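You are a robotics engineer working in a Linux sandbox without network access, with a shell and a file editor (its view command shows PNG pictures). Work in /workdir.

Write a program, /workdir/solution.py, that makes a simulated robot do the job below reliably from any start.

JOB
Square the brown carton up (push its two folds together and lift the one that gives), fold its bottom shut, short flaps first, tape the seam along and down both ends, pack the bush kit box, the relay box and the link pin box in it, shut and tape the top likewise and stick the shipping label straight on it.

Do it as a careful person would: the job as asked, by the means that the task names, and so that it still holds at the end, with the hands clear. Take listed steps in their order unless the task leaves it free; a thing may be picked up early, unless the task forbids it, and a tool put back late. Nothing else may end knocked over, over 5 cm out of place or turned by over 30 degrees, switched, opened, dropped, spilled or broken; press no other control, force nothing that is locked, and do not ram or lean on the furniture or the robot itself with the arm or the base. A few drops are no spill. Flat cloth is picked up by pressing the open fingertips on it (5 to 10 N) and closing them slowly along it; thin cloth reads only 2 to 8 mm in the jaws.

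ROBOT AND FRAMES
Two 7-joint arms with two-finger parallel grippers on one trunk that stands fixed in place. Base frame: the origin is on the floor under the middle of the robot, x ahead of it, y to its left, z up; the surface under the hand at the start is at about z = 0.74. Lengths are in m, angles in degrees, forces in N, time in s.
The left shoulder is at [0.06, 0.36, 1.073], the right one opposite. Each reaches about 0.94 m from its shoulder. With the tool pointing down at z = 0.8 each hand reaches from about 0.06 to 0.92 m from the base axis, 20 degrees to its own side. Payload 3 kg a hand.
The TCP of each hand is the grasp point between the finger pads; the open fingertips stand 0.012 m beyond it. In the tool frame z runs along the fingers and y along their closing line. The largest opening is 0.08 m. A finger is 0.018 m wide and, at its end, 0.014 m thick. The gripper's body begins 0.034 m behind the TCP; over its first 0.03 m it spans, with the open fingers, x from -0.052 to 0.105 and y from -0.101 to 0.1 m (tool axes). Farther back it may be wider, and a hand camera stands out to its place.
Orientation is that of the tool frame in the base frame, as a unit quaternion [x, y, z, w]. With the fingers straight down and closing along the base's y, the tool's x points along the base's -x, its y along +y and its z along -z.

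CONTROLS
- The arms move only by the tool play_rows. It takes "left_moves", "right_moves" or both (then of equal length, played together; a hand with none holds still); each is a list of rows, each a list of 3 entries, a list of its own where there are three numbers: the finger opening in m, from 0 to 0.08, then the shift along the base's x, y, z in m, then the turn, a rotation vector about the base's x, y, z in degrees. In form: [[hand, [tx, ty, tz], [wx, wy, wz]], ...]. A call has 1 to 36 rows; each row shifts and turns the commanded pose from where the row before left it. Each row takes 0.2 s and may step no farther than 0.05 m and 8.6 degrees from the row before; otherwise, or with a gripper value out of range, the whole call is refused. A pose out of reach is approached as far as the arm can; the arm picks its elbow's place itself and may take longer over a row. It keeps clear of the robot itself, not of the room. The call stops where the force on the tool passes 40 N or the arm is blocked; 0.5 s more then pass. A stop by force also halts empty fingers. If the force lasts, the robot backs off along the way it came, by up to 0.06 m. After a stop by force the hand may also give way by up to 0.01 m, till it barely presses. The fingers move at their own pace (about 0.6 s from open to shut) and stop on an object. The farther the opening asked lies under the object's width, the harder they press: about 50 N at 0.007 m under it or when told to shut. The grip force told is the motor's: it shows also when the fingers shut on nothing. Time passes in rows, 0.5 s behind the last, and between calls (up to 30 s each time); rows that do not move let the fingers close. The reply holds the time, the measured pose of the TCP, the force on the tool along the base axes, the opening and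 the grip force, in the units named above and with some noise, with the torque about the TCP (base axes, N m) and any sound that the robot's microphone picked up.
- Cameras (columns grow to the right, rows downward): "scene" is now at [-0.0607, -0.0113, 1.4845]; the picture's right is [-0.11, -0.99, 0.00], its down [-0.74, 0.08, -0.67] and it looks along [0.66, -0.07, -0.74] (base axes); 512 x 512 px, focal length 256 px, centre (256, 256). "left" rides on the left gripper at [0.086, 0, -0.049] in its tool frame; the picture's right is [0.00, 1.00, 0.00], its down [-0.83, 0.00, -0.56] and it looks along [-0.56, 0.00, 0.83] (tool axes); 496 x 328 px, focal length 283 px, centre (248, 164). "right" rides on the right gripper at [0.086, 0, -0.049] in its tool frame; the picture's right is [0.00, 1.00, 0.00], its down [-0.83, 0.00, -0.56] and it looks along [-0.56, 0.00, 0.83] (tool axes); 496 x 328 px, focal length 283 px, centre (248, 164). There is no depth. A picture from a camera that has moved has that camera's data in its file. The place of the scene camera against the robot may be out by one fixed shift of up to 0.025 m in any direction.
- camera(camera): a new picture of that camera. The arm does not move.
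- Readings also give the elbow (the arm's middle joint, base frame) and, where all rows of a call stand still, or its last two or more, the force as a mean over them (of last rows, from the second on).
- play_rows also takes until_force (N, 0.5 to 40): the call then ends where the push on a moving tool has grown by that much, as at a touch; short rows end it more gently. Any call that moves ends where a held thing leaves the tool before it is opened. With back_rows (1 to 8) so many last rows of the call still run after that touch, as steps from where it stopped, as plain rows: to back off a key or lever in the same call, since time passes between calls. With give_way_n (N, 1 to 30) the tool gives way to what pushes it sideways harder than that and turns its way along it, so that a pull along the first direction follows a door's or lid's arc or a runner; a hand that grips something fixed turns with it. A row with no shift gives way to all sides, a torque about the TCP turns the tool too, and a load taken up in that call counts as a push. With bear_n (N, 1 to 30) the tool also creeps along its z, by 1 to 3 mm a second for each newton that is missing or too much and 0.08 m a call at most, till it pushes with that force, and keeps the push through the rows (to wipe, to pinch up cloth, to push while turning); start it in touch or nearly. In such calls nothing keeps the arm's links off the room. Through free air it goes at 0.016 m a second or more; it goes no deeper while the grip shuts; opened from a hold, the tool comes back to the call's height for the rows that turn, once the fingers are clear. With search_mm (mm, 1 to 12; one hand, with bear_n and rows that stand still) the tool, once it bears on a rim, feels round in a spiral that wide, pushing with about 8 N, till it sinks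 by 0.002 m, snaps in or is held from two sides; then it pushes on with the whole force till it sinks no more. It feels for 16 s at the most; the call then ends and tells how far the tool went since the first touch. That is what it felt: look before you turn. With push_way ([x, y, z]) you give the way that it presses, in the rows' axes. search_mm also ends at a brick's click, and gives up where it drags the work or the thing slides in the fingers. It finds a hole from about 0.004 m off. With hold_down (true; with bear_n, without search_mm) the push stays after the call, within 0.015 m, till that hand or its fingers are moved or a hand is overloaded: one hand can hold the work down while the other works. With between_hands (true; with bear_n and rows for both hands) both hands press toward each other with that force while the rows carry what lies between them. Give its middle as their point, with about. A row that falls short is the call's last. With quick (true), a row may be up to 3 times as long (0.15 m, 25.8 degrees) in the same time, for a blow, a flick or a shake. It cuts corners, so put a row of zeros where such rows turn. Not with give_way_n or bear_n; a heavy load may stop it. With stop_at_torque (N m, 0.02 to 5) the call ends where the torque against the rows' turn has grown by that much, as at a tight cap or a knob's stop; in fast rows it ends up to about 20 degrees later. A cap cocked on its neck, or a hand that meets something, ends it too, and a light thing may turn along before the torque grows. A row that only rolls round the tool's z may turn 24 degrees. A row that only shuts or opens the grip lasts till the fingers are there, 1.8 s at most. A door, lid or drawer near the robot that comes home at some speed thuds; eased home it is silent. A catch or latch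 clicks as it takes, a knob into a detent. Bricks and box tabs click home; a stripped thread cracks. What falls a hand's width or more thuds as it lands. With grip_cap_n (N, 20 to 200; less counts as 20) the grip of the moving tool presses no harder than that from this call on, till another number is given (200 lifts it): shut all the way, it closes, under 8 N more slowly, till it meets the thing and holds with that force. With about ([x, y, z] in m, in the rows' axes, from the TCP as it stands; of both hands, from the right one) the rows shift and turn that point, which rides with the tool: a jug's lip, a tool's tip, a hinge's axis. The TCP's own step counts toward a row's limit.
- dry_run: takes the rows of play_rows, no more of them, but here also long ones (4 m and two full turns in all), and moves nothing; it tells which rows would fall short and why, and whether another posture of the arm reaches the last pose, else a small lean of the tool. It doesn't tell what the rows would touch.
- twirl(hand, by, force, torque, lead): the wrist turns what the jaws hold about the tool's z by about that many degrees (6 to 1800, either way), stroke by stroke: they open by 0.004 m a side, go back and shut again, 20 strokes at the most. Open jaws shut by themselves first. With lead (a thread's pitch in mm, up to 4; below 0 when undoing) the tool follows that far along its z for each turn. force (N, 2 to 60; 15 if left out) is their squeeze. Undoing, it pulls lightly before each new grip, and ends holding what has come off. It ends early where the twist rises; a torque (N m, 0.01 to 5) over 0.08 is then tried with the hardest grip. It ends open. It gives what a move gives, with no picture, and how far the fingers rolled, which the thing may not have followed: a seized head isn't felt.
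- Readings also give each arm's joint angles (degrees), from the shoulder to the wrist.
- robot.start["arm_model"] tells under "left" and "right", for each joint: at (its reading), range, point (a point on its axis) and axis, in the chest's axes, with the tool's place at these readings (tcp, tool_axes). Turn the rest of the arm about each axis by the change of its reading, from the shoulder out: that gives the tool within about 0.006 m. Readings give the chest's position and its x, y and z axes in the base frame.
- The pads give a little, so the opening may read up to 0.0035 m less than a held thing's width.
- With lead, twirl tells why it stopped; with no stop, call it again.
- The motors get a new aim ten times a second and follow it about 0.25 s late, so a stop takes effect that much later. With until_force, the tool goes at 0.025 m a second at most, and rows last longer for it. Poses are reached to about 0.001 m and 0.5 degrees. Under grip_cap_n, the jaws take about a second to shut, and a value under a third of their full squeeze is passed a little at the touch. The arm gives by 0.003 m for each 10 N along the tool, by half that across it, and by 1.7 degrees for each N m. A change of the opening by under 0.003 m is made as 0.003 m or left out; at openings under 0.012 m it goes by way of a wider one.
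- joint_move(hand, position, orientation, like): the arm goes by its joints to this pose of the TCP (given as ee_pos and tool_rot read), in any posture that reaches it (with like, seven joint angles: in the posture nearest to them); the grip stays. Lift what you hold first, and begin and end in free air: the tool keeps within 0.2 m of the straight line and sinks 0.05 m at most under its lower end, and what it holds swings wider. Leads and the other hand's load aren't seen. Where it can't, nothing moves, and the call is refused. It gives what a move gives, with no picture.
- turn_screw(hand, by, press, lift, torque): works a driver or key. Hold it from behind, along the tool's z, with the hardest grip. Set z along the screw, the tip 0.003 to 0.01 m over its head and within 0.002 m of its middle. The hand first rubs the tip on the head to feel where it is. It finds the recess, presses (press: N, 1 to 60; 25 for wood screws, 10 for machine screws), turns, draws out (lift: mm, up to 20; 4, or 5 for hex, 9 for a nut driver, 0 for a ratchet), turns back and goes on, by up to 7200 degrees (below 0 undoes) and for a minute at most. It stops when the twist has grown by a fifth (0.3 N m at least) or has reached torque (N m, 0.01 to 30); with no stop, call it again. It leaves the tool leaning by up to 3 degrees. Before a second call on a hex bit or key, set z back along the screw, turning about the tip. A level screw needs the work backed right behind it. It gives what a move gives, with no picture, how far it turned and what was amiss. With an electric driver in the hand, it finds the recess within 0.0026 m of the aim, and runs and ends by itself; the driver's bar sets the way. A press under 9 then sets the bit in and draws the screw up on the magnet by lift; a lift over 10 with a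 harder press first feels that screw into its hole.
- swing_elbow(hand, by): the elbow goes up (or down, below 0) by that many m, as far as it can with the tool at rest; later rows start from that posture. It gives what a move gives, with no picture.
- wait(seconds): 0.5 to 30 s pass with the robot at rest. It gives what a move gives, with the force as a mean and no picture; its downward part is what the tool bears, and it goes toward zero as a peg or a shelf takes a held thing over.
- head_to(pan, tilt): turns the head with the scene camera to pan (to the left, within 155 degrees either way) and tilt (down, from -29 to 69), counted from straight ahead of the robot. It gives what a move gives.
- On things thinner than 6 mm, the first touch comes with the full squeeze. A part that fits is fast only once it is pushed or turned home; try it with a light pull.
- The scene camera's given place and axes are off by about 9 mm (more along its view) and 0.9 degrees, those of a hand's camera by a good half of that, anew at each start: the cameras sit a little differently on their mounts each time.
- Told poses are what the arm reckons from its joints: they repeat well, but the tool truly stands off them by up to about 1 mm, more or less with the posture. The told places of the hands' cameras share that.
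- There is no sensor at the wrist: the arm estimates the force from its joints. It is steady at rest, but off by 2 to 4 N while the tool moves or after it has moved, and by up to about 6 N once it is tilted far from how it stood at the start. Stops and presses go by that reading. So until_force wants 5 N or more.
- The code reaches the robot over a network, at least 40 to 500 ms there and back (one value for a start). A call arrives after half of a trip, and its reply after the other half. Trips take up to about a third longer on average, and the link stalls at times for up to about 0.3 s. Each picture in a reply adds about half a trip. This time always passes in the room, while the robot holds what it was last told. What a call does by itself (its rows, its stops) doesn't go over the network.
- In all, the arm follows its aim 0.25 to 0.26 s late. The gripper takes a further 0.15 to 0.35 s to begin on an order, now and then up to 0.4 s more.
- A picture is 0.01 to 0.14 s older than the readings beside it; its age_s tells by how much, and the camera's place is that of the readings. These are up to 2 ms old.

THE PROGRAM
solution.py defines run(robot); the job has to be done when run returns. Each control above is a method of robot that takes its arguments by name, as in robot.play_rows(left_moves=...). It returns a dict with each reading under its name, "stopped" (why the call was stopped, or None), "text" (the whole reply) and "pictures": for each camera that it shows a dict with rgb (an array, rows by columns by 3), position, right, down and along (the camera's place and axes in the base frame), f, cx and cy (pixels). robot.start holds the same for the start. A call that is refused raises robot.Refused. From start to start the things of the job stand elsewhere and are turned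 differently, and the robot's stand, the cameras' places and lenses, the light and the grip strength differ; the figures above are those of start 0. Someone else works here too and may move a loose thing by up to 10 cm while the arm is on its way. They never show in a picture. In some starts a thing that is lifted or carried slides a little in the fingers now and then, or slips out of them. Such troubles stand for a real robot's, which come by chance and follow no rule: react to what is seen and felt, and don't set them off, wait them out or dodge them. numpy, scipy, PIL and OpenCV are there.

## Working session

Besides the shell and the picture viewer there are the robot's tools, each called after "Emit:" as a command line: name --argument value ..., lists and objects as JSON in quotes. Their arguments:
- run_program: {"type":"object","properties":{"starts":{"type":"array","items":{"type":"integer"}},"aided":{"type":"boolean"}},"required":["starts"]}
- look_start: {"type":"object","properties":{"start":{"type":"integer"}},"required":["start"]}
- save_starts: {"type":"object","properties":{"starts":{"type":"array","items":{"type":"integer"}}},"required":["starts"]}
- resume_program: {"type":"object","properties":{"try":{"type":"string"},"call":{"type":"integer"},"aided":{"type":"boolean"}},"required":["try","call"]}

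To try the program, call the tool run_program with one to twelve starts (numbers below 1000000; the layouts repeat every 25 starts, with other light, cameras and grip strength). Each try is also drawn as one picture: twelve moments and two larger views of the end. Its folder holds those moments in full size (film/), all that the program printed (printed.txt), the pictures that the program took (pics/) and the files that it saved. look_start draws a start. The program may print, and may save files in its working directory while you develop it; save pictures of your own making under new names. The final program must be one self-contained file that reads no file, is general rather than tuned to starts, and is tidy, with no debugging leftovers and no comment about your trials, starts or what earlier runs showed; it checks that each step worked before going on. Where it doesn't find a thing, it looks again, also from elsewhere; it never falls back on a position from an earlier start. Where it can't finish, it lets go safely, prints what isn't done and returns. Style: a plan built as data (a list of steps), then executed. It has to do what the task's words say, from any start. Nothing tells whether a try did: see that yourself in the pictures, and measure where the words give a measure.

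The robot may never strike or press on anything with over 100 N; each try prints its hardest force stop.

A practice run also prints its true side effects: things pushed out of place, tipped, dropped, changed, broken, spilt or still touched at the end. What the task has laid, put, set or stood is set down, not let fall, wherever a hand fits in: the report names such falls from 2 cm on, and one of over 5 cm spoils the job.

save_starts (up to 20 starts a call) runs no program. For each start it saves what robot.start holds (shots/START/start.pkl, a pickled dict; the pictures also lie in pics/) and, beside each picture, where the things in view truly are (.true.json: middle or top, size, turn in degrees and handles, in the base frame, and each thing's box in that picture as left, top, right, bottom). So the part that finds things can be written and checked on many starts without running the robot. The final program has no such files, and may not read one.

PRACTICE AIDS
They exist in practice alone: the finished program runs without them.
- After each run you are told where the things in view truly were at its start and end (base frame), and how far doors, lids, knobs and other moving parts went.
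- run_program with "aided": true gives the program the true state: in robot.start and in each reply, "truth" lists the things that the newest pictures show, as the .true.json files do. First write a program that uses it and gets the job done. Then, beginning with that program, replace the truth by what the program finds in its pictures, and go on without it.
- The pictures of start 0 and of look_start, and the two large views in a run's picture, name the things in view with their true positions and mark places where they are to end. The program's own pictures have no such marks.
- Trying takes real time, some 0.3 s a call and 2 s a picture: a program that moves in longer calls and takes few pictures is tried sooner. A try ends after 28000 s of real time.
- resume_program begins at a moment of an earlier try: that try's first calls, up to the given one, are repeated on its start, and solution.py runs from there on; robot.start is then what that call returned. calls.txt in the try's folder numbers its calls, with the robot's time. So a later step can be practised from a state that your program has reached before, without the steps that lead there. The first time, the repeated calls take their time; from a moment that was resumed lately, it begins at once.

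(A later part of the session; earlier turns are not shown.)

```bash
cd /workdir; cat main/e_job.py | head -520
```

```text
# ---------------------------------------------------------------------------------------------
# The steps of the job
# ---------------------------------------------------------------------------------------------

BOX_GRIP = 25
FLAP_GRIP = 50
FULL_GRIP = 200
ROLLER_FORCE = 7
HOLDING_FORCE = 24
CARRY_HEIGHT = 0.1
CLAMP = 0.007

# Which hand packs a box, how it holds it and how far beyond the seam it goes. The first two lie
# end to end across the carton, and the third lies on top.
Packing = namedtuple("Packing", "hand grasp across")
PACKING = {"relay box": Packing("left", Grasp(0, 30, 0, -0.018, 0.013), 0.0495),
           "bush kit box": Packing("right", Grasp(0, 30, 0, -0.002, 0.013), 0.026),
           "link pin box": Packing("left", Grasp(0, 0, 0, 0, 0.013), -0.02)}


class Job:
    """One method for each step; each looks before it acts and checks what it has done."""

    def __init__(self, robot):
        self.arms = Arms(robot)
        self.scene = Scene(self.arms)
        self.site = None
        self.gun_home = None
        self.taken_at = {}
        self.cleared = set()
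        self.balked = []

    # ----- Taking things and putting them down ---------------------------------------------------

    def pick_up(self, name, hand, pose, width, force):
        """Go down round a thing, feeling for anything in the way, and grip it."""
        arms = self.arms
        arms.reach(hand, raised(pose, 0.055))
        self.balked.append(pose)
        require(not arms.go(hand, pose, step=0.01, until_force=9), "the fingers met something")
        self.balked.pop()
        self.taken_at[hand] = pose._replace(grip=None)
        del self.scene.places[name]
        require(abs(arms.grasp(hand, force) - width) < 0.015, f"the {name} is not in the fingers")

    def untried(self, pose):
        """Whether a pose differs from all those at which the hand has met something."""
        return all(abs(hand_points(pose) - hand_points(old)).max() > 0.015 for old in self.balked)

    def drag(self, hand, pose, shift, force):
        """Press the fingertips on a thing that lies a little below this pose, and draw it along."""
        arms = self.arms
        arms.reach(hand, pose)
        arms.go(hand, raised(pose, -0.03), step=0.005, until_force=8)
        arms.go(hand, Pose(arms.aim[hand].p + shift), step=0.008, least=4, bear_n=force,
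                push_way=[0, 0, -1])
        arms.take_up([hand])
        arms.go(hand, raised(arms.aim[hand], 0.05))

    def set_down(self, hand, pose):
        """Lower what the hand holds until it is borne; gives how far over the pose that was."""
        arms, above = self.arms, np.inf
        for _ in range(3):
            arms.go(hand, raised(pose, -0.006)._replace(grip=None), step=0.005, until_force=6)
            before, above = above, arms.measured(hand).p[2] - pose.p[2]
            if above < 0.008 or before - above < 0.006:
                break
        return above

    def let_go(self, hand, wider=0.022, up=0.07):
        arms = self.arms
        arms.go(hand, Pose(grip=min(arms.opening(hand) + wider, WIDE_OPEN)))
        self.taken_at.pop(hand, None)
        arms.go(hand, raised(arms.aim[hand], up), step=0.025)

    def put_back(self, hand):
        """Set what the hand holds down where it was taken."""
        arms, pose = self.arms, self.taken_at[hand]
        if np.linalg.norm((arms.aim[hand].p - pose.p)[:2]) > 0.02:
            arms.rise(hand)
            arms.go(hand, arms.overhead(pose))
        arms.go(hand, raised(pose, 0.05))
        self.set_down(hand, pose)
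        self.let_go(hand, 0.03)

    def back_out(self, hand):
        """Open the fingers and draw them back the way they point."""
        arms, pose = self.arms, self.arms.aim[hand]
        self.taken_at.pop(hand, None)
        if pose.p[2] < arms.ceiling:
            arms.go(hand, Pose(grip=max(pose.grip, min(arms.opening(hand) + 0.02, WIDE_OPEN))))
            arms.go(hand, Pose(pose.p - pose.R[:, 2] * 0.06), step=0.015)

    def withdraw(self):
        self.arms.rest(*HANDS)

    def recover(self):
        """Draw the hands clear, putting back what they hold, and look at the carton again."""
        arms = self.arms
        arms.take_up(HANDS)
        if self.taken_at:
            arms.move({hand: [Pose()] for hand in self.taken_at}, least=6)
        loaded = [hand for hand in self.taken_at if arms.opening(hand) > 0.01]
        for hand in HANDS:
            if hand not in loaded:
                self.back_out(hand)
        arms.rest(*(hand for hand in HANDS if hand not in loaded))
        for hand in loaded:
            self.put_back(hand)
        arms.rest(*HANDS)
        if self.scene.carton:
            self.scene.inspect_carton()

    # ----- Making room ---------------------------------------------------------------------------

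    def choose_site(self, poses_at, liked, obstacles, needed=()):
        """A spot for the carton near the one liked, with room for the hands in these poses.

        The carton itself keeps clear of the obstacles, and of the hand poses that are `needed`.
        """
        def merit(site):
            x, y, _ = site
            cartons = [Carton(x, y, yaw, HINGES["bottom"]) for yaw in (TAPING, 55, 90)]
            shut = Carton(x, y, TAPING, HINGES["bottom"], 0, 90, 90, 90)
            room = min(clearance(poses_at(x, y), obstacles), 0.025,
                       gap(np.vstack([rim_of("carton", at) for at in cartons]), obstacles) - 0.02,
                       *(clearance([pose], blocks_of("carton", shut)) for pose in needed))
            stretch = max(np.hypot(x - 0.06, y - 0.36) - 0.7, np.hypot(x - 0.06, y + 0.36) - 0.75, 0)
            return room - 0.1 * np.linalg.norm(site - liked) - 0.5 * stretch

        nearest = max(self.scene.near + 0.1, 0.63)
        return max(block(nearest + np.arange(4) * 0.01, np.arange(-0.08, 0.13, 0.01), (TABLE,)),
                   key=merit)

    def survey(self):
        """Find everything, and choose the spot where the carton is folded and taped."""
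        scene = self.scene
        scene.survey()
        grasp = absolute(GUN_HOLD, scene.places["tape gun"])._replace(grip=0.06)
        self.site = self.choose_site(closing_poses, vec(0.66, 0.03, TABLE),
                                     scene.obstacles("flat carton", *BOXES),
                                     [raised(grasp, up) for up in (0, 0.05, 0.1)]
                                     + drawing_poses(scene.places["label"]))

    def choose_grasp(self, name):
        """The plainest grasp that the arm reaches with the hand clear of all else, or None."""
        place, obstacles = self.scene.locate(name), self.scene.obstacles(name)
        hand = PACKING[name].hand
        best, least = None, np.inf
        for cost, grasp in box_grasps(place, hand):
            if cost > least:
                break
            pose = box_pose(place, grasp)
            room = min(clearance([pose, raised(pose, 0.04)], obstacles),
                       hand_points(pose)[:, 2].min() - TABLE + 0.005, 0.01)
            cost += (0.01 - room) * 1500
            if room > 0 and cost < least and self.untried(pose) and all(
                    self.arms.posture(hand, raised(pose, up))[1] > 6 for up in (0, CARRY_HEIGHT)):
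                best, least = grasp, cost
        return best

    def free_spot(self, name, grasp):
        """A place for a box at the side of the table, turned as it will lie in the carton."""
        scene, side = self.scene, SIDE[PACKING[name].hand]
        obstacles = scene.obstacles(name)
        yaw = wrap(90 + grasp.side, 180, 135 * side) - grasp.side
        packing = PACKING[name].grasp._replace(side=-90 * side - yaw)

        def merit(place):
            if not scene.on_table(place.x, place.y, 0.06):
                return -9
            room = min(clearance([box_pose(place, grasp), box_pose(place, packing)], obstacles),
                       gap(rim_of(name, place), obstacles) - 0.03)
            return (8 * min(room, 0.02) + min(abs(place.y - self.site[1]), 0.54)
                    - 0.3 * abs(place.x - 0.66) - 0.05 * abs(place.y))

        spots = block(np.arange(0.58, 0.82, 0.02), side * np.arange(0.3, 0.69, 0.015))
        return max((scene.places[name]._replace(x=x, y=y, yaw=yaw) for x, y in spots), key=merit)

    def way_out(self, name):
        """How to drag a box toward open ground: the hand, its pose and the shift; or None."""
        arms, place, obstacles = self.arms, self.scene.locate(name), self.scene.obstacles(name)
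        shoulder = arms.chain[PACKING[name].hand].points[0]

        def merit(goal):
            return (min(gap(rim_of(name, goal), obstacles), 0.08)
                    - 10 * scrape(name, place, goal, obstacles)
                    - max(np.hypot(goal.x - shoulder[0], goal.y - shoulder[1]) - 0.72, 0)
                    - 0.1 * np.linalg.norm(middle(goal) - middle(place)))

        goals = [place._replace(x=x, y=y)
                 for x, y in block(*np.add.outer(place[:2], np.arange(-0.18, 0.19, 0.03)))
                 if self.scene.on_table(x, y, 0.04)]
        for goal in sorted(goals, key=merit, reverse=True)[:12]:
            if merit(goal) < merit(place) + 0.01:
                break
            shift = middle(goal) - middle(place)
            point = middle(place, place.size[2] + 0.02) - unit(shift) * 0.006
            for tilt, heading, hand in product((0, 25, 40, 55), range(-180, 180, 30), HANDS):
                pose = fingertips_at(point, tool(heading, tilt, 1), 0.0, UP)
                path = [pose._replace(p=pose.p + shift * share - UP * 0.02) for share in (0, 0.5, 1)]
                if clearance(path, obstacles) > 0.008 and all(
                        arms.posture(hand, stage)[1] > 8 for stage in path):
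                    return hand, pose, shift
        return None

    def draw_out(self, name):
        """Drag a box that cannot be grasped where it lies."""
        self.scene.inspect(name, PACKING[name].hand)
        if not self.choose_grasp(name):
            way_out = self.way_out(name)
            require(way_out, f"the {name} cannot be got at")
            hand, pose, shift = way_out
            self.arms.rest(other(hand))
            self.drag(hand, pose, shift, 9)
            self.arms.rest(hand)
            x, y, _ = middle(self.scene.places[name]) + shift
            self.scene.places[name] = self.scene.places[name]._replace(x=x, y=y)

    def set_aside(self, name):
        """Move a box to the side, out of the way of the work."""
        arms, scene = self.arms, self.scene
        if not self.choose_grasp(name):
            self.draw_out(name)
        hand, grasp = PACKING[name].hand, self.choose_grasp(name)
        arms.rest(other(hand))
        place = scene.inspect(name, hand, scene.places[name].yaw + grasp.side if grasp else 180)
        grasp = self.choose_grasp(name)
        require(grasp is not None, f"there is no room to take the {name}")
        spot = self.free_spot(name, grasp)
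        taking, setting = box_pose(place, grasp), box_pose(spot, grasp)
        self.pick_up(name, hand, taking, taking.grip - 0.027, BOX_GRIP)
        first, last = (wrap(at.yaw + grasp.side, near=115 * SIDE[hand]) for at in (place, spot))
        halfway = place._replace(x=min(place.x, 0.8), yaw=(first + last) / 2 - grasp.side)
        arms.go(hand, *(raised(box_pose(at, grasp), up)._replace(grip=None) for at, up in (
            (place, CARRY_HEIGHT), (halfway, CARRY_HEIGHT), (spot, CARRY_HEIGHT), (spot, 0.025))),
            step=0.03)
        require(arms.opening(hand) > 0.02, f"the {name} has slipped out")
        self.set_down(hand, setting)
        scene.places[name] = spot
        self.let_go(hand)

    def clear_boxes(self, dragging=False):
        """Set aside the boxes that lie near the work, as far as they can be got at."""
        for name in BOXES:
            near = abs(self.scene.locate(name).y - self.site[1]) < 0.44
            if near and name not in self.cleared and (self.choose_grasp(name)
                                                      or dragging and self.way_out(name)):
                self.set_aside(name)
                self.cleared.add(name)

    # ----- Squaring the carton up ----------------------------------------------------------------

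    def opening_room(self, flat, obstacles):
        return clearance([opening_pose(flat, hand, stage) for hand in HANDS
                          for stage in OPENING[:1] + OPENING[7::2]], obstacles)

    def slide_flat(self):
        """Slide the flat carton, under two fingertips, to where both folds can be got at."""
        arms, scene, name = self.arms, self.scene, "flat carton"
        obstacles = scene.obstacles(name)
        boxes = [item for box in BOXES for item in blocks_of(box, scene.locate(box))]
        for slides_left in (3, 2, 1, 0):
            hand = HANDS[int(scene.locate(name).y < -0.01)]
            arms.rest(other(hand))
            flat = scene.inspect(name, hand)

            def merit(goal):
                return (min(self.opening_room(goal, obstacles), 0.02)
                        - scrape(name, flat, goal, obstacles)
                        + 0.3 * min(gap(rim_of(name, goal), boxes), 0.05)
                        - 0.03 * np.linalg.norm(middle(goal) - middle(flat)))

            spots = block(np.arange(scene.near + 0.1, 0.76, 0.015), np.arange(-0.16, 0.17, 0.015))
            goal = max((flat._replace(x=x, y=y) for x, y in spots), key=merit)
            if merit(flat) > merit(goal) - 0.006 or not slides_left:
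                break
            heading = flat.yaw + 90 - 90 * SIDE[hand]
            point = middle(flat, 0.035) - way(heading) * 0.035
            self.drag(hand, pressing_pose(point, heading, 0, 0.07), middle(goal) - middle(flat), 12)
            scene.places[name] = goal
        require(self.opening_room(flat, obstacles) > -0.003, "there is no room to open the carton")

    def square_up(self):
        """Push the folds together, follow the one that rises, and stand the carton bottom up."""
        arms, scene = self.arms, self.scene
        flat = scene.places["flat carton"]
        x, y, _ = self.choose_site(standing_poses, self.site, scene.obstacles("flat carton"))

        def through(stages, **options):
            return arms.both(lambda hand: [opening_pose(flat, hand, stage) for stage in stages],
                             **options)

        for hand in HANDS:
            arms.travel(hand, opening_pose(flat, hand, OPENING[0]))
        arms.both(lambda hand: [raised(opening_pose(flat, hand, OPENING[0]), 0.03)])
        require(not through(OPENING[:1], step=0.01, until_force=12), "the fingers met something")
        through(OPENING[1:-2], least=4)
        with suppress(Trouble):  # where the walls meet their stops, a force stop does no harm
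            through(OPENING[-2:], least=6)
        through(OPENING[-1:], least=3)
        lifted = (arms.aim["left"].p + arms.aim["right"].p) / 2 + UP * 0.06
        high, standing = vec(x, y, lifted[2]), vec(x, y, STANDING)
        carried = [(lifted, 0), ((lifted + high) / 2, 45), (high, 90), (standing + UP * 0.012, 90)]
        arms.both(lambda hand: [standing_pose(flat, hand, *stage) for stage in carried], spin=6)
        arms.both(lambda hand: [standing_pose(flat, hand, standing, 90)], step=0.004)
        arms.both(lambda hand: [standing_pose(flat, hand, standing, 90, 0.075),
                                standing_pose(flat, hand, standing + UP * 0.05, 90, 0.11)],
                  step=0.01)
        del scene.places["flat carton"]
        scene.carton = Carton(x, y, 53, HINGES["bottom"], -9)
        carton = scene.inspect_carton()
        require(abs(carton.skew) < 20, "the carton is not square")

    # ----- Folding -------------------------------------------------------------------------------

    def swivel(self, yaw):
        """Pinch an upright long flap and slide the carton round until its seam has this heading."""
        arms, scene = self.arms, self.scene
        for _ in range(3):
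            carton = scene.carton
            goal = carton._replace(x=self.site[0], y=self.site[1], yaw=yaw)
            if np.linalg.norm(middle(carton) - middle(goal)) < 0.022 and abs(carton.yaw - yaw) < 6:
                return
            stages = [Carton(*values) for values in np.linspace(carton, goal, 10)]
            choices = [(hand, flap) for flap in reversed(HANDS) for hand in HANDS
                       if getattr(carton, flap) < 25 and self.pinchable(hand, flap, carton)]
            require(choices, "no upright flap is within reach")
            hand, flap = max(choices, key=lambda choice: sum(self.pinchable(*choice, stage)
                                                             for stage in stages[3::3]))
            poses = [pinching_pose(stage, hand, flap) for stage in stages]
            arms.rest(other(hand))
            arms.reach(hand, raised(poses[0], 0.06)._replace(grip=0.05))
            arms.go(hand, poses[0], step=0.02)
            require(0.001 < arms.grasp(hand, FLAP_GRIP) < 0.008, "the flap is not in the fingers")
            arms.go(hand, *(raised(pose, 0.001) for pose in poses[1:]))
            self.let_go(hand, 0.04)
            scene.inspect_carton(x=goal.x, y=goal.y, yaw=yaw)
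        raise Trouble("the carton does not slide into place")

    def pinchable(self, hand, flap, carton):
        return self.arms.can_reach(hand, pinching_pose(carton, hand, flap))

    def fold_short_flaps(self):
        """Press both short flaps down from the ends, and crease one long flap over them.

        The lower fingers stay on the short flaps and keep the carton from sliding. Halfway they
        step out from under the long flap, one after the other, so that it can be pressed flat.
        """
        arms, scene = self.arms, self.scene
        carton = scene.carton
        under, beyond = 0.058, 0.094

        def level(height, depth):
            inward = 0.046 if carton.left < 25 else under
            return (inward, height), (inward - 0.081, height + 0.047), depth

        def folding(angle, inward, height=0.004, depth=0.024):
            return (inward, height), (0.058 * sin(angle) - 0.011 * cos(angle),
                                      0.058 * cos(angle) + 0.011 * sin(angle)), depth

        def through(*stages, hands=HANDS, step=0.008):
            arms.move({hand: [end_on_pose(carton, hand, *stage) for stage in stages]
                       for hand in hands}, step=step, spin=3, ramp=True)

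        for hand in HANDS:
            arms.travel(hand, end_on_pose(carton, hand, *level(0.13, -0.06)),
                        POSTURES["end on"][hand])
        through(level(0.13, -0.06), level(0.055, -0.025), step=0.03)
        through(level(0.05, 0.012), level(0.032, 0.024), level(0.005, 0.024))
        through(*(folding(angle, under) for angle in (0, 20, 40, 55)))
        for hand in HANDS:
            through(folding(38, under, 0.014), folding(35, under, 0.016, -0.028),
                    folding(35, beyond, 0.028, -0.028), folding(35, beyond, 0.028),
                    folding(35, beyond), folding(55, beyond), hands=[hand])
        through(*(folding(angle, beyond) for angle in (72, 90, 72, 52, 32)))
        through(folding(32, beyond, 0.02), folding(32, beyond, 0.02, -0.06), step=0.02)
        carton = scene.inspect_carton(left=40, right=carton.right, short=85)
        require(carton.left > 20 and carton.short > 50, "the short flaps have sprung back")

    def fold_long_flaps(self):
        """Fold the left flap and then the right one, each while the other hand backs the carton."""
        arms, scene = self.arms, self.scene
        carton = scene.carton

        def right(*stage):
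            return flap_pose(carton, "right", *stage)

        arms.travel("left", bracing_pose(carton, 0.06))
        arms.travel("right", right(-40), POSTURES["long flaps"]["right"])
        arms.move({"left": [bracing_pose(carton, 0.1), bracing_pose(carton, 0.06)],
                   "right": [right(-40, 0.09), right(-40, 0.03, 40)]})
        arms.go("right", right(0, 0.004, 40), step=0.008)
        arms.go("left", bracing_pose(carton), step=0.008)
        arms.go("right", right(-12, 0.06, 48),
                *(right(angle, 0.057) for angle in (12, 30, 50, 72, 92)), step=0.008)
        arms.both(lambda hand: [raised(arms.aim[hand], 0.08)], step=0.02)
        carton = scene.inspect_carton(left=42, right=42, short=85)
        require(min(carton.left, carton.right) > 28, "the long flaps have sprung back")

    # ----- Taping --------------------------------------------------------------------------------

    def take_gun(self):
        """Lift the gun; gives how it first sat in the fingers."""
        arms, scene = self.arms, self.scene
        arms.rest("right")
        gun = scene.inspect("tape gun", "left")
        pose = absolute(GUN_HOLD, gun)._replace(grip=0.06)
        self.pick_up("tape gun", "left", pose, 0.02, FULL_GRIP)
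        self.gun_home = self.gun_home or gun
        self.taken_at["left"] = absolute(GUN_HOLD, self.gun_home)
        gripped = scene.in_fingers("tape gun", "left", GUN_HOLD)
        arms.go("left", raised(arms.aim["left"], 0.03), step=0.01)
        arms.rise("left")
        return gripped

    def hold_down(self):
        self.arms.press("right", -UP, HOLDING_FORCE - self.arms.force("right")[2], 0.0004)

    def tape_is_cut(self):
        """Whether the snap of the blade was heard later than the rip of the roll."""
        return self.arms.heard.rfind("snap") > self.arms.heard.rfind("rip")

    def tape(self):
        """Hold the flaps shut and run the gun up one end, along the seam and down the other."""
        arms, scene, carton = self.arms, self.scene, self.scene.carton
        ahead, aside = way(carton.yaw), way(carton.yaw + 90)
        felt = np.zeros(3)

        def roll(stages, onto=None, give=0.0011):
            poses = [taping_pose(carton, *stage, hold=hold) for stage in stages]
            if onto is not None:
                arms.press("left", onto, ROLLER_FORCE, give)
                felt[:] = arms.aim["left"].p - poses[0].p
            arms.go("left", *(pose._replace(p=pose.p + felt) for pose in poses), step=0.005,
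                    spin=2.5)

        gripped = self.take_gun()
        arms.go("left", taping_pose(carton, -0.16, 0.1, -10, 0.15))
        holding = [pressing_pose(on_top(carton, 0.05, 0, height), carton.yaw + heading, tilt, grip)
                   for heading, tilt, height, grip in HOLDING]
        arms.reach("right", holding[0], POSTURES["holding"]["right"])
        arms.go("right", *holding[1:], step=0.005, spin=5, ramp=True)
        self.hold_down()
        arms.go("left", taping_pose(carton, -0.165, 0.03, -12, 0.05))
        hold = slipped(GUN_HOLD, gripped, scene.in_fingers("tape gun", "left", GUN_HOLD))
        arms.heard = ""
        roll(STROKE["approach"])
        roll(STROKE["near end"], ahead)
        roll(STROKE["onto the top"], -UP, 0.0004)
        behind = pressing_pose(on_top(carton, -0.02, -0.045, -0.006), carton.yaw + 80, 45, 0.06)
        arms.go("right", raised(arms.aim["right"], 0.02), step=0.005)
        arms.go("right", Pose(arms.aim["right"].p + UP * 0.01 - aside * 0.1, behind.R))
        roll(STROKE["seam"])
        arms.go("right", raised(behind, 0.034))
        arms.go("right", behind, step=0.01)
        self.hold_down()
        roll(STROKE["round the edge"])
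        roll(STROKE["far end"], -ahead)
        for stage in STROKE["cutting"]:
            if not self.tape_is_cut():
                roll([stage])
        roll(STROKE["away"])
        require(self.tape_is_cut() or "rip" not in arms.heard, "the tape is not cut")
        arms.go("right", raised(behind, 0.05))
        arms.rest("right")
        arms.go("left", taping_pose(carton, 0.05, 0.1, 0, 0.08))

    def return_gun(self):
        """Lay the gun where it first lay; if it has fallen elsewhere, fetch it from there."""
        home = self.gun_home
        for _ in range(2):
            if "left" in self.taken_at:
                self.put_back("left")
                self.scene.places["tape gun"] = home
            gun = self.scene.inspect("tape gun", "left")
            if np.linalg.norm(middle(gun) - middle(home)) < 0.025 and abs(gun.yaw - home.yaw) < 15:
                return
            self.take_gun()
        raise Trouble("the gun is not in its place")

    def check_tape(self):
        carton = self.scene.inspect_carton(left=90, right=90, short=90)
        require(min(carton.left, carton.right) > 75, "the tape does not hold the flaps")
        self.scene.inspect_tape()

    # ----- Turning over and packing --------------------------------------------------------------

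    def turn_over(self):
        """Clamp the carton between the hands and tip it forward, a quarter turn at a time."""
        arms, scene = self.arms, self.scene
        carton = scene.carton
        x, y, _ = self.choose_site(packing_poses, self.site, scene.obstacles("carton"))
        half_height = (carton.z + CARD / 2 - TABLE) / 2

        def clamp(*stages, **options):
            arms.both(lambda hand: [clamping_pose(hand, *stage) for stage in stages], **options)

        def tip(offset, halves, roll, tilts):
            stages = []
            for angle in range(0, 91, 15):
                height = halves[0] * sin(angle) + halves[1] * cos(angle) + 0.015
                point = vec(x, y, TABLE + height) + turn(LEFT, angle) @ offset
                stages.append((point, 0, roll + angle, np.interp(angle, (0, 90), tilts), CLAMP))
            clamp(*stages, step=0.02, spin=6)
            clamp((point - UP * 0.015, 0, roll + 90, tilts[1], CLAMP),
                  (point - UP * 0.015, 0, roll + 90, tilts[1], -0.008), step=0.004)
            return point - UP * 0.015

        first = on_top(carton, -0.045, 0, -0.028)
        for hand in HANDS:
            arms.travel(hand, clamping_pose(hand, first, carton.yaw, 0, 30, -0.04),
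                        POSTURES["turning"][hand])
        clamp((first + UP * 0.08, carton.yaw, 0, 20, -0.03), (first, carton.yaw, 0, 12, -0.015))
        clamp((first, carton.yaw, 0, 12, CLAMP), (first + UP * 0.015, carton.yaw, 0, 12, CLAMP),
              step=0.005)
        require((arms.force("left") - arms.force("right"))[1] > 10,
                "the carton is not between the hands")
```

```bash
cd /workdir; sed -n 520,730p main/e_job.py; cat main/dev.py
```

```text
                "the carton is not between the hands")
        offset = vec(-0.045, 0, first[2] - TABLE - half_height)
        point = tip(offset, (HALF_LENGTH, half_height), 0, (12, 0))
        second = vec(x + 0.004, y, point[2])
        clamp((second, 0, 90, 0, -0.008), step=0.02)
        clamp((second, 0, 90, 0, CLAMP), step=0.005)
        point = tip(vec(0.004, 0, 0.045), (half_height, HALF_LENGTH), 90, (0, -14))
        clamp((point + UP * 0.02, 0, 180, -14, -0.03), (point + UP * 0.2, 0, 180, -14, -0.08))
        scene.carton = Carton(x, y, 0, HINGES["top"])
        scene.inspect_carton()

    def spread_flaps(self):
        """Bend both long flaps out, so that a hand fits in between them."""
        arms, scene = self.arms, self.scene
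        carton = scene.carton

        def inside(hand, angle):
            return flap_pose(carton, hand, angle, 0.058, 20, inside=True)

        start = {"left": max(carton.left, 0) + 10, "right": max(carton.right, 0) + 10}
        for hand in HANDS:
            arms.travel(hand, inside(hand, start[hand]), POSTURES["long flaps"][hand])
        arms.both(lambda hand: [raised(inside(hand, start[hand]), 0.04), inside(hand, start[hand])],
                  step=0.025)
        arms.both(lambda hand: [inside(hand, angle)
                                for angle in (-15, -30, -45, -60, -80, -100, -80, -60, -40)],
                  step=0.01)
        arms.both(lambda hand: [raised(arms.aim[hand], 0.1)], step=0.03)
        carton = scene.inspect_carton(left=-30, right=-30)
        require(max(carton.left, carton.right) < -15, "the long flaps have sprung back")

    def packing_grasp(self, name):
        """The grasp for lowering a box into the carton, or None if it lies badly for that."""
        hand, grasp = PACKING[name][:2]
        place = self.scene.locate(name)
        grasp = grasp._replace(side=180 * round((-90 * SIDE[hand] - place.yaw) / 180))
        pose = box_pose(place, grasp)
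        fits = (abs(wrap(place.yaw - 90, 180)) < 45 and self.arms.can_reach(hand, pose)
                and clearance([pose], self.scene.obstacles(name)) > 0.008 and self.untried(pose))
        return grasp if fits else None

    def pack(self, name):
        """Lower a box to its place in the middle of the carton, lying across it."""
        arms, scene = self.arms, self.scene
        hand, _, across = PACKING[name]
        arms.rest(other(hand))
        if name not in scene.places and scene.in_carton(name, hand):
            return
        for moves_left in (2, 1, 0):
            if self.packing_grasp(name):
                scene.inspect(name, hand, -90 * SIDE[hand])
            grasp = self.packing_grasp(name)
            if grasp:
                break
            require(moves_left, f"the {name} lies badly")
            self.set_aside(name)
        carton, place = scene.carton, scene.places[name]
        heading = carton.yaw - 90 * SIDE[hand]
        x, y, _ = middle(carton) + way(heading) * across
        goal = place._replace(x=x, y=y, yaw=heading - grasp.side, z=TABLE + 2 * CARD)
        hold = relative(box_pose(place, grasp), place)
        self.pick_up(name, hand, box_pose(place, grasp), place.size[1], BOX_GRIP)
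        gripped = scene.in_fingers(name, hand, hold, UNMOVED._replace(size=place.size), dip=1)
        over = carton.z + FLAP + 0.015
        beside = place._replace(y=np.clip(place.y, y - 0.34, y + 0.34), z=TABLE + CARRY_HEIGHT)
        arms.go(hand, *(absolute(hold, at) for at in (
            place._replace(z=beside.z), beside, beside._replace(z=over), goal._replace(z=over))))
        carried = scene.in_fingers(name, hand, hold, gripped)
        require(abs(carried.dip) < 13, f"the {name} has turned in the fingers")
        hold = hold._replace(p=hold.p + centre_of(gripped) - centre_of(carried))
        arms.go(hand, *(absolute(hold, goal._replace(z=z)) for z in (over, carton.z + 0.005)),
                step=0.02)
        top = goal.z + self.set_down(hand, absolute(hold, goal)) + place.size[2]
        require(top < carton.z - 0.008, f"the {name} does not go down")
        self.let_go(hand, 0.012, 0.2)
        require(scene.in_carton(name, hand), f"the {name} is not in the carton")

    def raise_flaps(self):
        """Push the spread long flaps back up."""
        arms, scene = self.arms, self.scene
        carton = scene.carton

        def outside(hand, angle, radius=0.06):
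            return flap_pose(carton, hand, angle, radius, 42)

        for hand in HANDS:
            arms.travel(hand, outside(hand, -68, 0.078), POSTURES["long flaps"][hand])
        arms.both(lambda hand: [outside(hand, -68, 0.078)])
        arms.both(lambda hand: [outside(hand, angle)
                                for angle in (-68, -45, -25, -5, 10, -10, -25)], step=0.01)
        arms.both(lambda hand: [raised(arms.aim[hand], 0.06)])
        carton = scene.inspect_carton(yaw=carton.yaw + 180, left=-7, right=-7)
        require(min(carton.left, carton.right) > -20, "the long flaps have sprung back")

    # ----- Labelling -----------------------------------------------------------------------------

    def take_label(self):
        """Pinch the end that stands out over the feeder, and draw the label off; gives the hold."""
        arms = self.arms
        arms.rest("left")
        label = self.scene.inspect("label", "right")
        poses = drawing_poses(label)
        arms.travel("right", poses[0], POSTURES["label"]["right"])
        arms.go("right", poses[0])
        arms.go("right", *poses[1:3], step=0.008)
        arms.grasp("right", FULL_GRIP)
        arms.go("right", *poses[3:], step=0.005, least=2)
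        return label_hold(label)

    def lay_label(self):
        """Lay the label beside the tape, far end first, and hold that end while letting go."""
        arms, scene = self.arms, self.scene
        goal = label_place(scene.carton)
        hold = self.take_label()
        arms.go("right", raised(arms.aim["right"], 0.04), label_pose(goal, hold, -0.018, 0.11, 45))
        view = scene.view_of("left", middle(goal, 0.08), goal.yaw + 35, 0.33, 45)
        hold = relative(hold, scene.in_fingers("held label", "right", hold, view=view))
        arms.go("right", *(label_pose(goal, hold, *stage) for stage in LAYING), step=0.005, spin=3)
        arms.reach("left", dabbing_pose(goal, 0.08, 0.07, 210, 32), POSTURES["label"]["left"])
        arms.go("left", dabbing_pose(goal, 0.043, 0.02, 210, 32))
        arms.go("left", dabbing_pose(goal, 0.043, -0.004, 210, 32), step=0.005)
        arms.go("right", Pose(grip=0.012))
        arms.go("right", label_pose(goal, hold, -0.075, 0.02, 45),
                label_pose(goal, hold, -0.1, 0.04, 45), step=0.005)
        arms.rest("right")
        arms.go("left", raised(arms.aim["left"], 0.03), step=0.006)

    def press_label(self):
        """Press the label down all over, and check that it lies straight."""
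        arms, scene = self.arms, self.scene
        label = scene.inspect_label()
        arms.reach("left", dabbing_pose(label, 0.044, 0.04), POSTURES["label"]["left"])
        for grip, direction in ((0.014, -1), (0.044, 1)):
            arms.go("left", *(dabbing_pose(label, along * direction, height)._replace(grip=grip)
                              for along in np.linspace(-0.044, 0.044, 5)
                              for height in (0.014, -0.004, -0.004, 0.014)), step=0.007)
        label = scene.inspect_label()
        require(abs(label.yaw - scene.carton.yaw) < 6, "the label lies askew")


# ---------------------------------------------------------------------------------------------
# The plan
# ---------------------------------------------------------------------------------------------

ATTEMPTS = 6

# After a step has failed, the work is taken up again `back` steps before it.
Step = namedtuple("Step", "goal action arguments back", defaults=((), 0))


def closing(face):
    return [
        Step("turn the carton's ends to the hands", Job.swivel, (90,)),
        Step(f"fold the short {face} flaps", Job.fold_short_flaps, back=1),
        Step("turn the carton for taping", Job.swivel, (TAPING,)),
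        Step(f"fold the long {face} flaps", Job.fold_long_flaps),
        Step(f"tape the {face}", Job.tape),
        Step("put the tape gun back", Job.return_gun),
        Step(f"make sure of the {face} tape", Job.check_tape, back=2),
    ]


PLAN = [
    Step("find the things", Job.survey),
    Step("move the boxes out of the way", Job.clear_boxes),
    Step("make room round the flat carton", Job.slide_flat),
    Step("move the boxes that it hemmed in", Job.clear_boxes, (True,)),
    Step("square the carton up", Job.square_up, back=2),
    *closing("bottom"),
    Step("turn the carton over", Job.turn_over),
    Step("spread the top flaps", Job.spread_flaps),
    *(Step(f"pack the {name}", Job.pack, (name,)) for name in PACKING),
    Step("raise the top flaps", Job.raise_flaps),
    *closing("top"),
    Step("lay the label on the top", Job.lay_label),
    Step("press the label down", Job.press_label),
    Step("draw the hands clear", Job.withdraw),
]


def get_clear(job):
    """Whether the hands got free after a failed step."""
    for _ in range(ATTEMPTS):
        try:
            job.recover()
            return True
        except (Trouble, job.arms.robot.Refused) as trouble:
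            print(f"Could not get clear: {trouble}")
    return False


def execute(job, plan):
    """Work through the plan, trying again after trouble; gives the steps that were not done."""
    index, failures = 0, Counter()
    while index < len(plan):
        step = plan[index]
        try:
            step.action(job, *step.arguments)
            index += 1
        except (Trouble, job.arms.robot.Refused) as trouble:
            print(f"Could not {step.goal}: {trouble}")
            failures[index] += 1
            if not get_clear(job) or failures[index] == ATTEMPTS:
                break
            index -= step.back
    return plan[index:]


def run(robot):
    left_over = execute(Job(robot), PLAN)
    print("Not done: " + "; ".join(step.goal for step in left_over) if left_over else "All done.")


# ======================= development harness (not part of the final program) ==================
import os, pickle, time, base64, traceback, zlib
_log = open('log.txt', 'w', buffering=1)
def print(*a): _log.write(' '.join(str(x) for x in a) + '\n')
def r3(v, k=3): return str(np.round(np.asarray(v, float), k).tolist()).replace(' ', '')
def ri(v): return str(np.round(np.asarray(v, float)).astype(int).tolist()).replace(' ', '')
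SHOTS = []
class Spy:
    def __init__(s, robot, n=0):
        s.robot = robot; s.start = robot.start; s.Refused = robot.Refused; s.n = n; s.truth = {}; s.last = dict(robot.start); s.verbose = s.trace = False
    def __getattr__(s, name):
        if name.startswith('__'): raise AttributeError(name)
        def call(**kw):
            try: rep = getattr(s.robot, name)(**kw)
            except s.Refused as e:
                print('   REFUSED', name, str(e)[:80]); raise
            finally: s.n += 1
            s.last.update(rep)
            if name == 'camera':
                t = rep.get('truth') or []; t = t['things'] if isinstance(t, dict) else t
                s.truth.update({x['name']: x for x in t}); c = kw['camera']; p = dict(rep['pictures'][c])
                p['rgb'] = cv2.imencode('.png', p['rgb'])[1]
                SHOTS.append(dict(n=s.n, camera=c, picture=p, opening=s.last.get(c + '_grip_width'), truth={x['name']: x for x in t}, step=STEP[0], hand=[s.last.get(c + k) for k in ('_ee_pos', '_tool_rot')]))
            snd = [l[7:].strip() for l in rep['text'].split('\n') if l.startswith('heard')]
            if snd and (s.verbose or any(w.strip() != 'rip' for x in snd for w in x.split(','))): print('   #%d heard' % s.n, *snd)
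            if rep['stopped'] and 'as was asked' not in rep['stopped']: print('   #%d STOP' % s.n, rep['stopped'][:90], ri(s.last['left_wrist_force']), ri(s.last['right_wrist_force']))
            for k in rep:
                if 'out of reach' in k: print('   #%d FAR' % s.n, k[:5], str(rep[k])[:60], ri(s.last[k.split()[0] + '_joint angles']))
            if s.verbose and name != 'camera': print('   #%d' % s.n, name[:4], *['%s %s F%s g%.3f q%s' % (h[0], r3(s.last[h + '_ee_pos']), ri(s.last[h + '_wrist_force']), s.last[h + '_grip_width'], ri(s.last[h + '_joint angles'])) for h in HANDS if h + '_moves' in kw or kw.get('hand') == h])
            return rep
        return call
STEP = ['']; SPY = [None]
def true_place(name):
    T = SPY[0].truth
    if name == 'flat carton':
        t = T.get('brown carton inside')
        if t: u, a = way(t['yaw']), way(t['yaw'] + 90); p = vec(*t['top']) + 0.075 * u + 0.045 * a; return p[0], p[1], t['yaw']
    t = T.get({'tape gun': 'red tape gun', 'label': 'shipping label'}.get(name, name))
    if t and 'centre' in t: return t['centre'][0], t['centre'][1], t['yaw'] + 90 * (name in ('label', 'relay box'))
def true_carton():
    T = SPY[0].truth; o = []
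    t = T.get('brown carton inside')
    if t: o.append('%s %d' % (r3(t['top']), t['yaw']))
    for k in ('bottom', 'top'):
        o.append(k[0] + ':' + ','.join('%d' % T[n]['now'] if n in T else '-' for n in ('brown carton %s %s flap' % (w, k) for w in ('front', 'back', 'left', 'right'))))
    if 'brown carton left wall' in T: o.append('w%d' % T['brown carton left wall']['now'])
    return ' '.join(o)
_fit = fit
def fit(views, thing, guess, doubt, *a, **kw):
    place, share = _fit(views, thing, guess, doubt, *a, **kw)
    name = next((n for n, t in THINGS.items() if t is thing), '?'); t = true_place(name) if SPY[0] else None
    if abs(guess.z) < 0.1: print('   held', name, r3(vec(place.x, place.y, place.z) * 1e3, 1), r3([place.yaw, place.dip], 1), 'q%.2f' % share)
    elif name == 'carton': print('   fit carton', r3(place[:2], 4), '%.1f z%.3f' % place[2:4], ri(place[4:]), 'q%.2f' % share, '| true', true_carton())
    else: print('   fit', name, r3(place[:2]), '%.1f' % place.yaw, 'q%.2f' % share, 'err %.1f %.1f %.1f' % ((place.x - t[0]) * 1e3, (place.y - t[1]) * 1e3, wrap(place.yaw - t[2], thing.period)) if t else '')
    return place, share
_move = Arms.move
def traced_move(self, paths, *a, **kw):
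    if not SPY[0] or not SPY[0].trace or 'go' in vars(self) or STEP[0].startswith('tape') or 'until_force' in kw or 'bear_n' in kw: return _move(self, paths, *a, **kw)
    for goals in zip(*paths.values()):
        _move(self, {h: [g] for h, g in zip(paths, goals)}, *a, **kw)
        if kw.get('step', 1) <= 0.02:
            self.robot.camera(camera='scene'); print('   #%d' % SPY[0].n, *['%s%s' % (h[0], ri(self.force(h))) for h in paths], true_carton())
    return False
Arms.move = traced_move
_press = Arms.press
def press(self, hand, direction, force, give):
    free, p0, out, go = self.force(hand), self.aim[hand].p, [], self.go
    def spy(*a, **k):
        go(*a, **k); out.append('%.0f:%.1f/%.1f' % ((self.aim[hand].p - p0) @ direction * 1e3, (free - self.force(hand)) @ direction, self.opening(hand) * 1e3))
        if SPY[0].trace: self.robot.camera(camera='scene'); print('      ', out[-1], 'r', ri(self.force('right')), true_carton())
    self.go = spy; tr = SPY[0].trace
    try: return _press(self, hand, direction, force, give)
    finally: del self.go; print('   press', hand[0], *out, 'r', ri(self.force('right')), 'G%.0f' % self.reading['left_grasp_force'])
Arms.press = press
_down = Job.set_down
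def set_down(self, hand, pose):
    above = _down(self, hand, pose); print('   down %.0f mm' % (above * 1e3), ri(self.arms.force(hand))); return above
Job.set_down = set_down
_shows = Scene.tape_shows
def tape_shows(self, view, points):
    w = view.chroma[..., 0] - view.chroma[..., 2]; a = way(self.carton.yaw + 90) * 0.042; on, l, r = (view.sample(w, points + a * s) for s in (0, 1, -1))
    print('   tape %.3f' % np.median(on - (l + r) / 2)); return _shows(self, view, points)
Scene.tape_shows = tape_shows
def save_shots(): pickle.dump(SHOTS, open('shots.pkl', 'wb'))

def pack_state(job):
    sc = job.scene
    return dict(aim={h: tuple(p) for h, p in job.arms.aim.items()}, job={k: v for k, v in vars(job).items() if k not in ('arms', 'scene', 'put_back', 'taken_at', 'gun_home')}, home=job.gun_home and tuple(job.gun_home), taken={h: tuple(p) for h, p in job.taken_at.items()},
                scene={k: v for k, v in vars(sc).items() if k not in ('arms', 'cameras', 'views', 'places', 'carton', 'board')}, board=tuple(sc.board), places={k: tuple(v) for k, v in sc.places.items()},
                carton=sc.carton and tuple(sc.carton), cams={k: (c.mount, c.table) for k, c in sc.cameras.items()})
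def unpack_state(job, st):
    sc = job.scene; job.arms.aim = {h: Pose(*p) for h, p in st['aim'].items()}; vars(job).update(st['job']); vars(sc).update(st['scene'])
    sc.board = Place(*st['board']) if 'board' in st else Place(sc.board[0], sum(sc.board[1:]) / 2, 0)
    job.gun_home = st.get('home') and Place(*st['home']); job.taken_at = {h: Pose(*p) for h, p in st.get('taken', {}).items()}
    sc.places = {k: Place(*v[:5], v[5] if len(v) > 5 else BOXES.get(k, [None])[0]) for k, v in st['places'].items()}; sc.carton = st['carton'] and Carton(*st['carton'])
    for k, (m, t) in st['cams'].items(): sc.cameras[k].mount, sc.cameras[k].table = m, t
def run(robot):
    st = pickle.loads(base64.b64decode(STATE)) if STATE else None
    SPY[0] = robot = Spy(robot, st['n'] if st else 0); job = Job(robot); t0 = time.time(); first = [st['step'] if st else 0]; fails = [0]
    if st: unpack_state(job, st)
    def wrapped(i, step):
        def action(job, *a):
            if i < first[0] or i in SKIP: return
            first[0] = 0
            name = 'state%d.pkl' % i
            while os.path.exists(name): name = name[:-4] + 'r.pkl'
            pickle.dump({**pack_state(job), 'n': robot.n, 'step': i}, open(name, 'wb')); STEP[0] = step.goal; robot.verbose = i in VERBOSE; robot.trace = i in TRACE
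            if i > LAST: raise SystemExit
            print('[%d] %s #%d t%.0f real %.0f' % (i, step.goal, robot.n, robot.last['clock'], time.time() - t0))
            try: step.action(job, *a)
            except Trouble as e:
                print('   TROUBLE #%d' % robot.n, e, '@', ','.join('%s:%d' % (f.name, f.lineno) for f in traceback.extract_tb(e.__traceback__)[1:3])); fails[0] += 1
                if fails[0] >= TRIES: raise SystemExit
                raise
            if i == 0: print('   site', r3(job.site[:2]), 'table', r3([job.scene.near, job.scene.left, job.scene.right]), r3(job.scene.board[:3]))
        return step._replace(action=action)
    try: print('GAVE UP' if execute(job, [wrapped(i, s) for i, s in enumerate(PLAN)]) else 'DONE')
    except SystemExit: pass
    except Exception: print(traceback.format_exc()[-700:])
    print('end #%d t%.0f real %.0f' % (robot.n, robot.last['clock'], time.time() - t0)); save_shots()
_snap = Scene.snap
def snap(self, name):
    v = _snap(self, name); t = SPY[0].truth.pop('shipping label', None) if SPY[0] and 'label' in STEP[0] else None
    if t: e = vec(*t['centre']) - middle(label_place(self.carton)); print('   label #%d' % SPY[0].n, ri(vec(e @ way(self.carton.yaw), e @ way(self.carton.yaw + 90), e[2]) * 1e3), '%.0f' % wrap(t['yaw'] + 90 - self.carton.yaw, 180), t['tilt'], t['foot_top_z'])
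    return v
Scene.snap = snap
```

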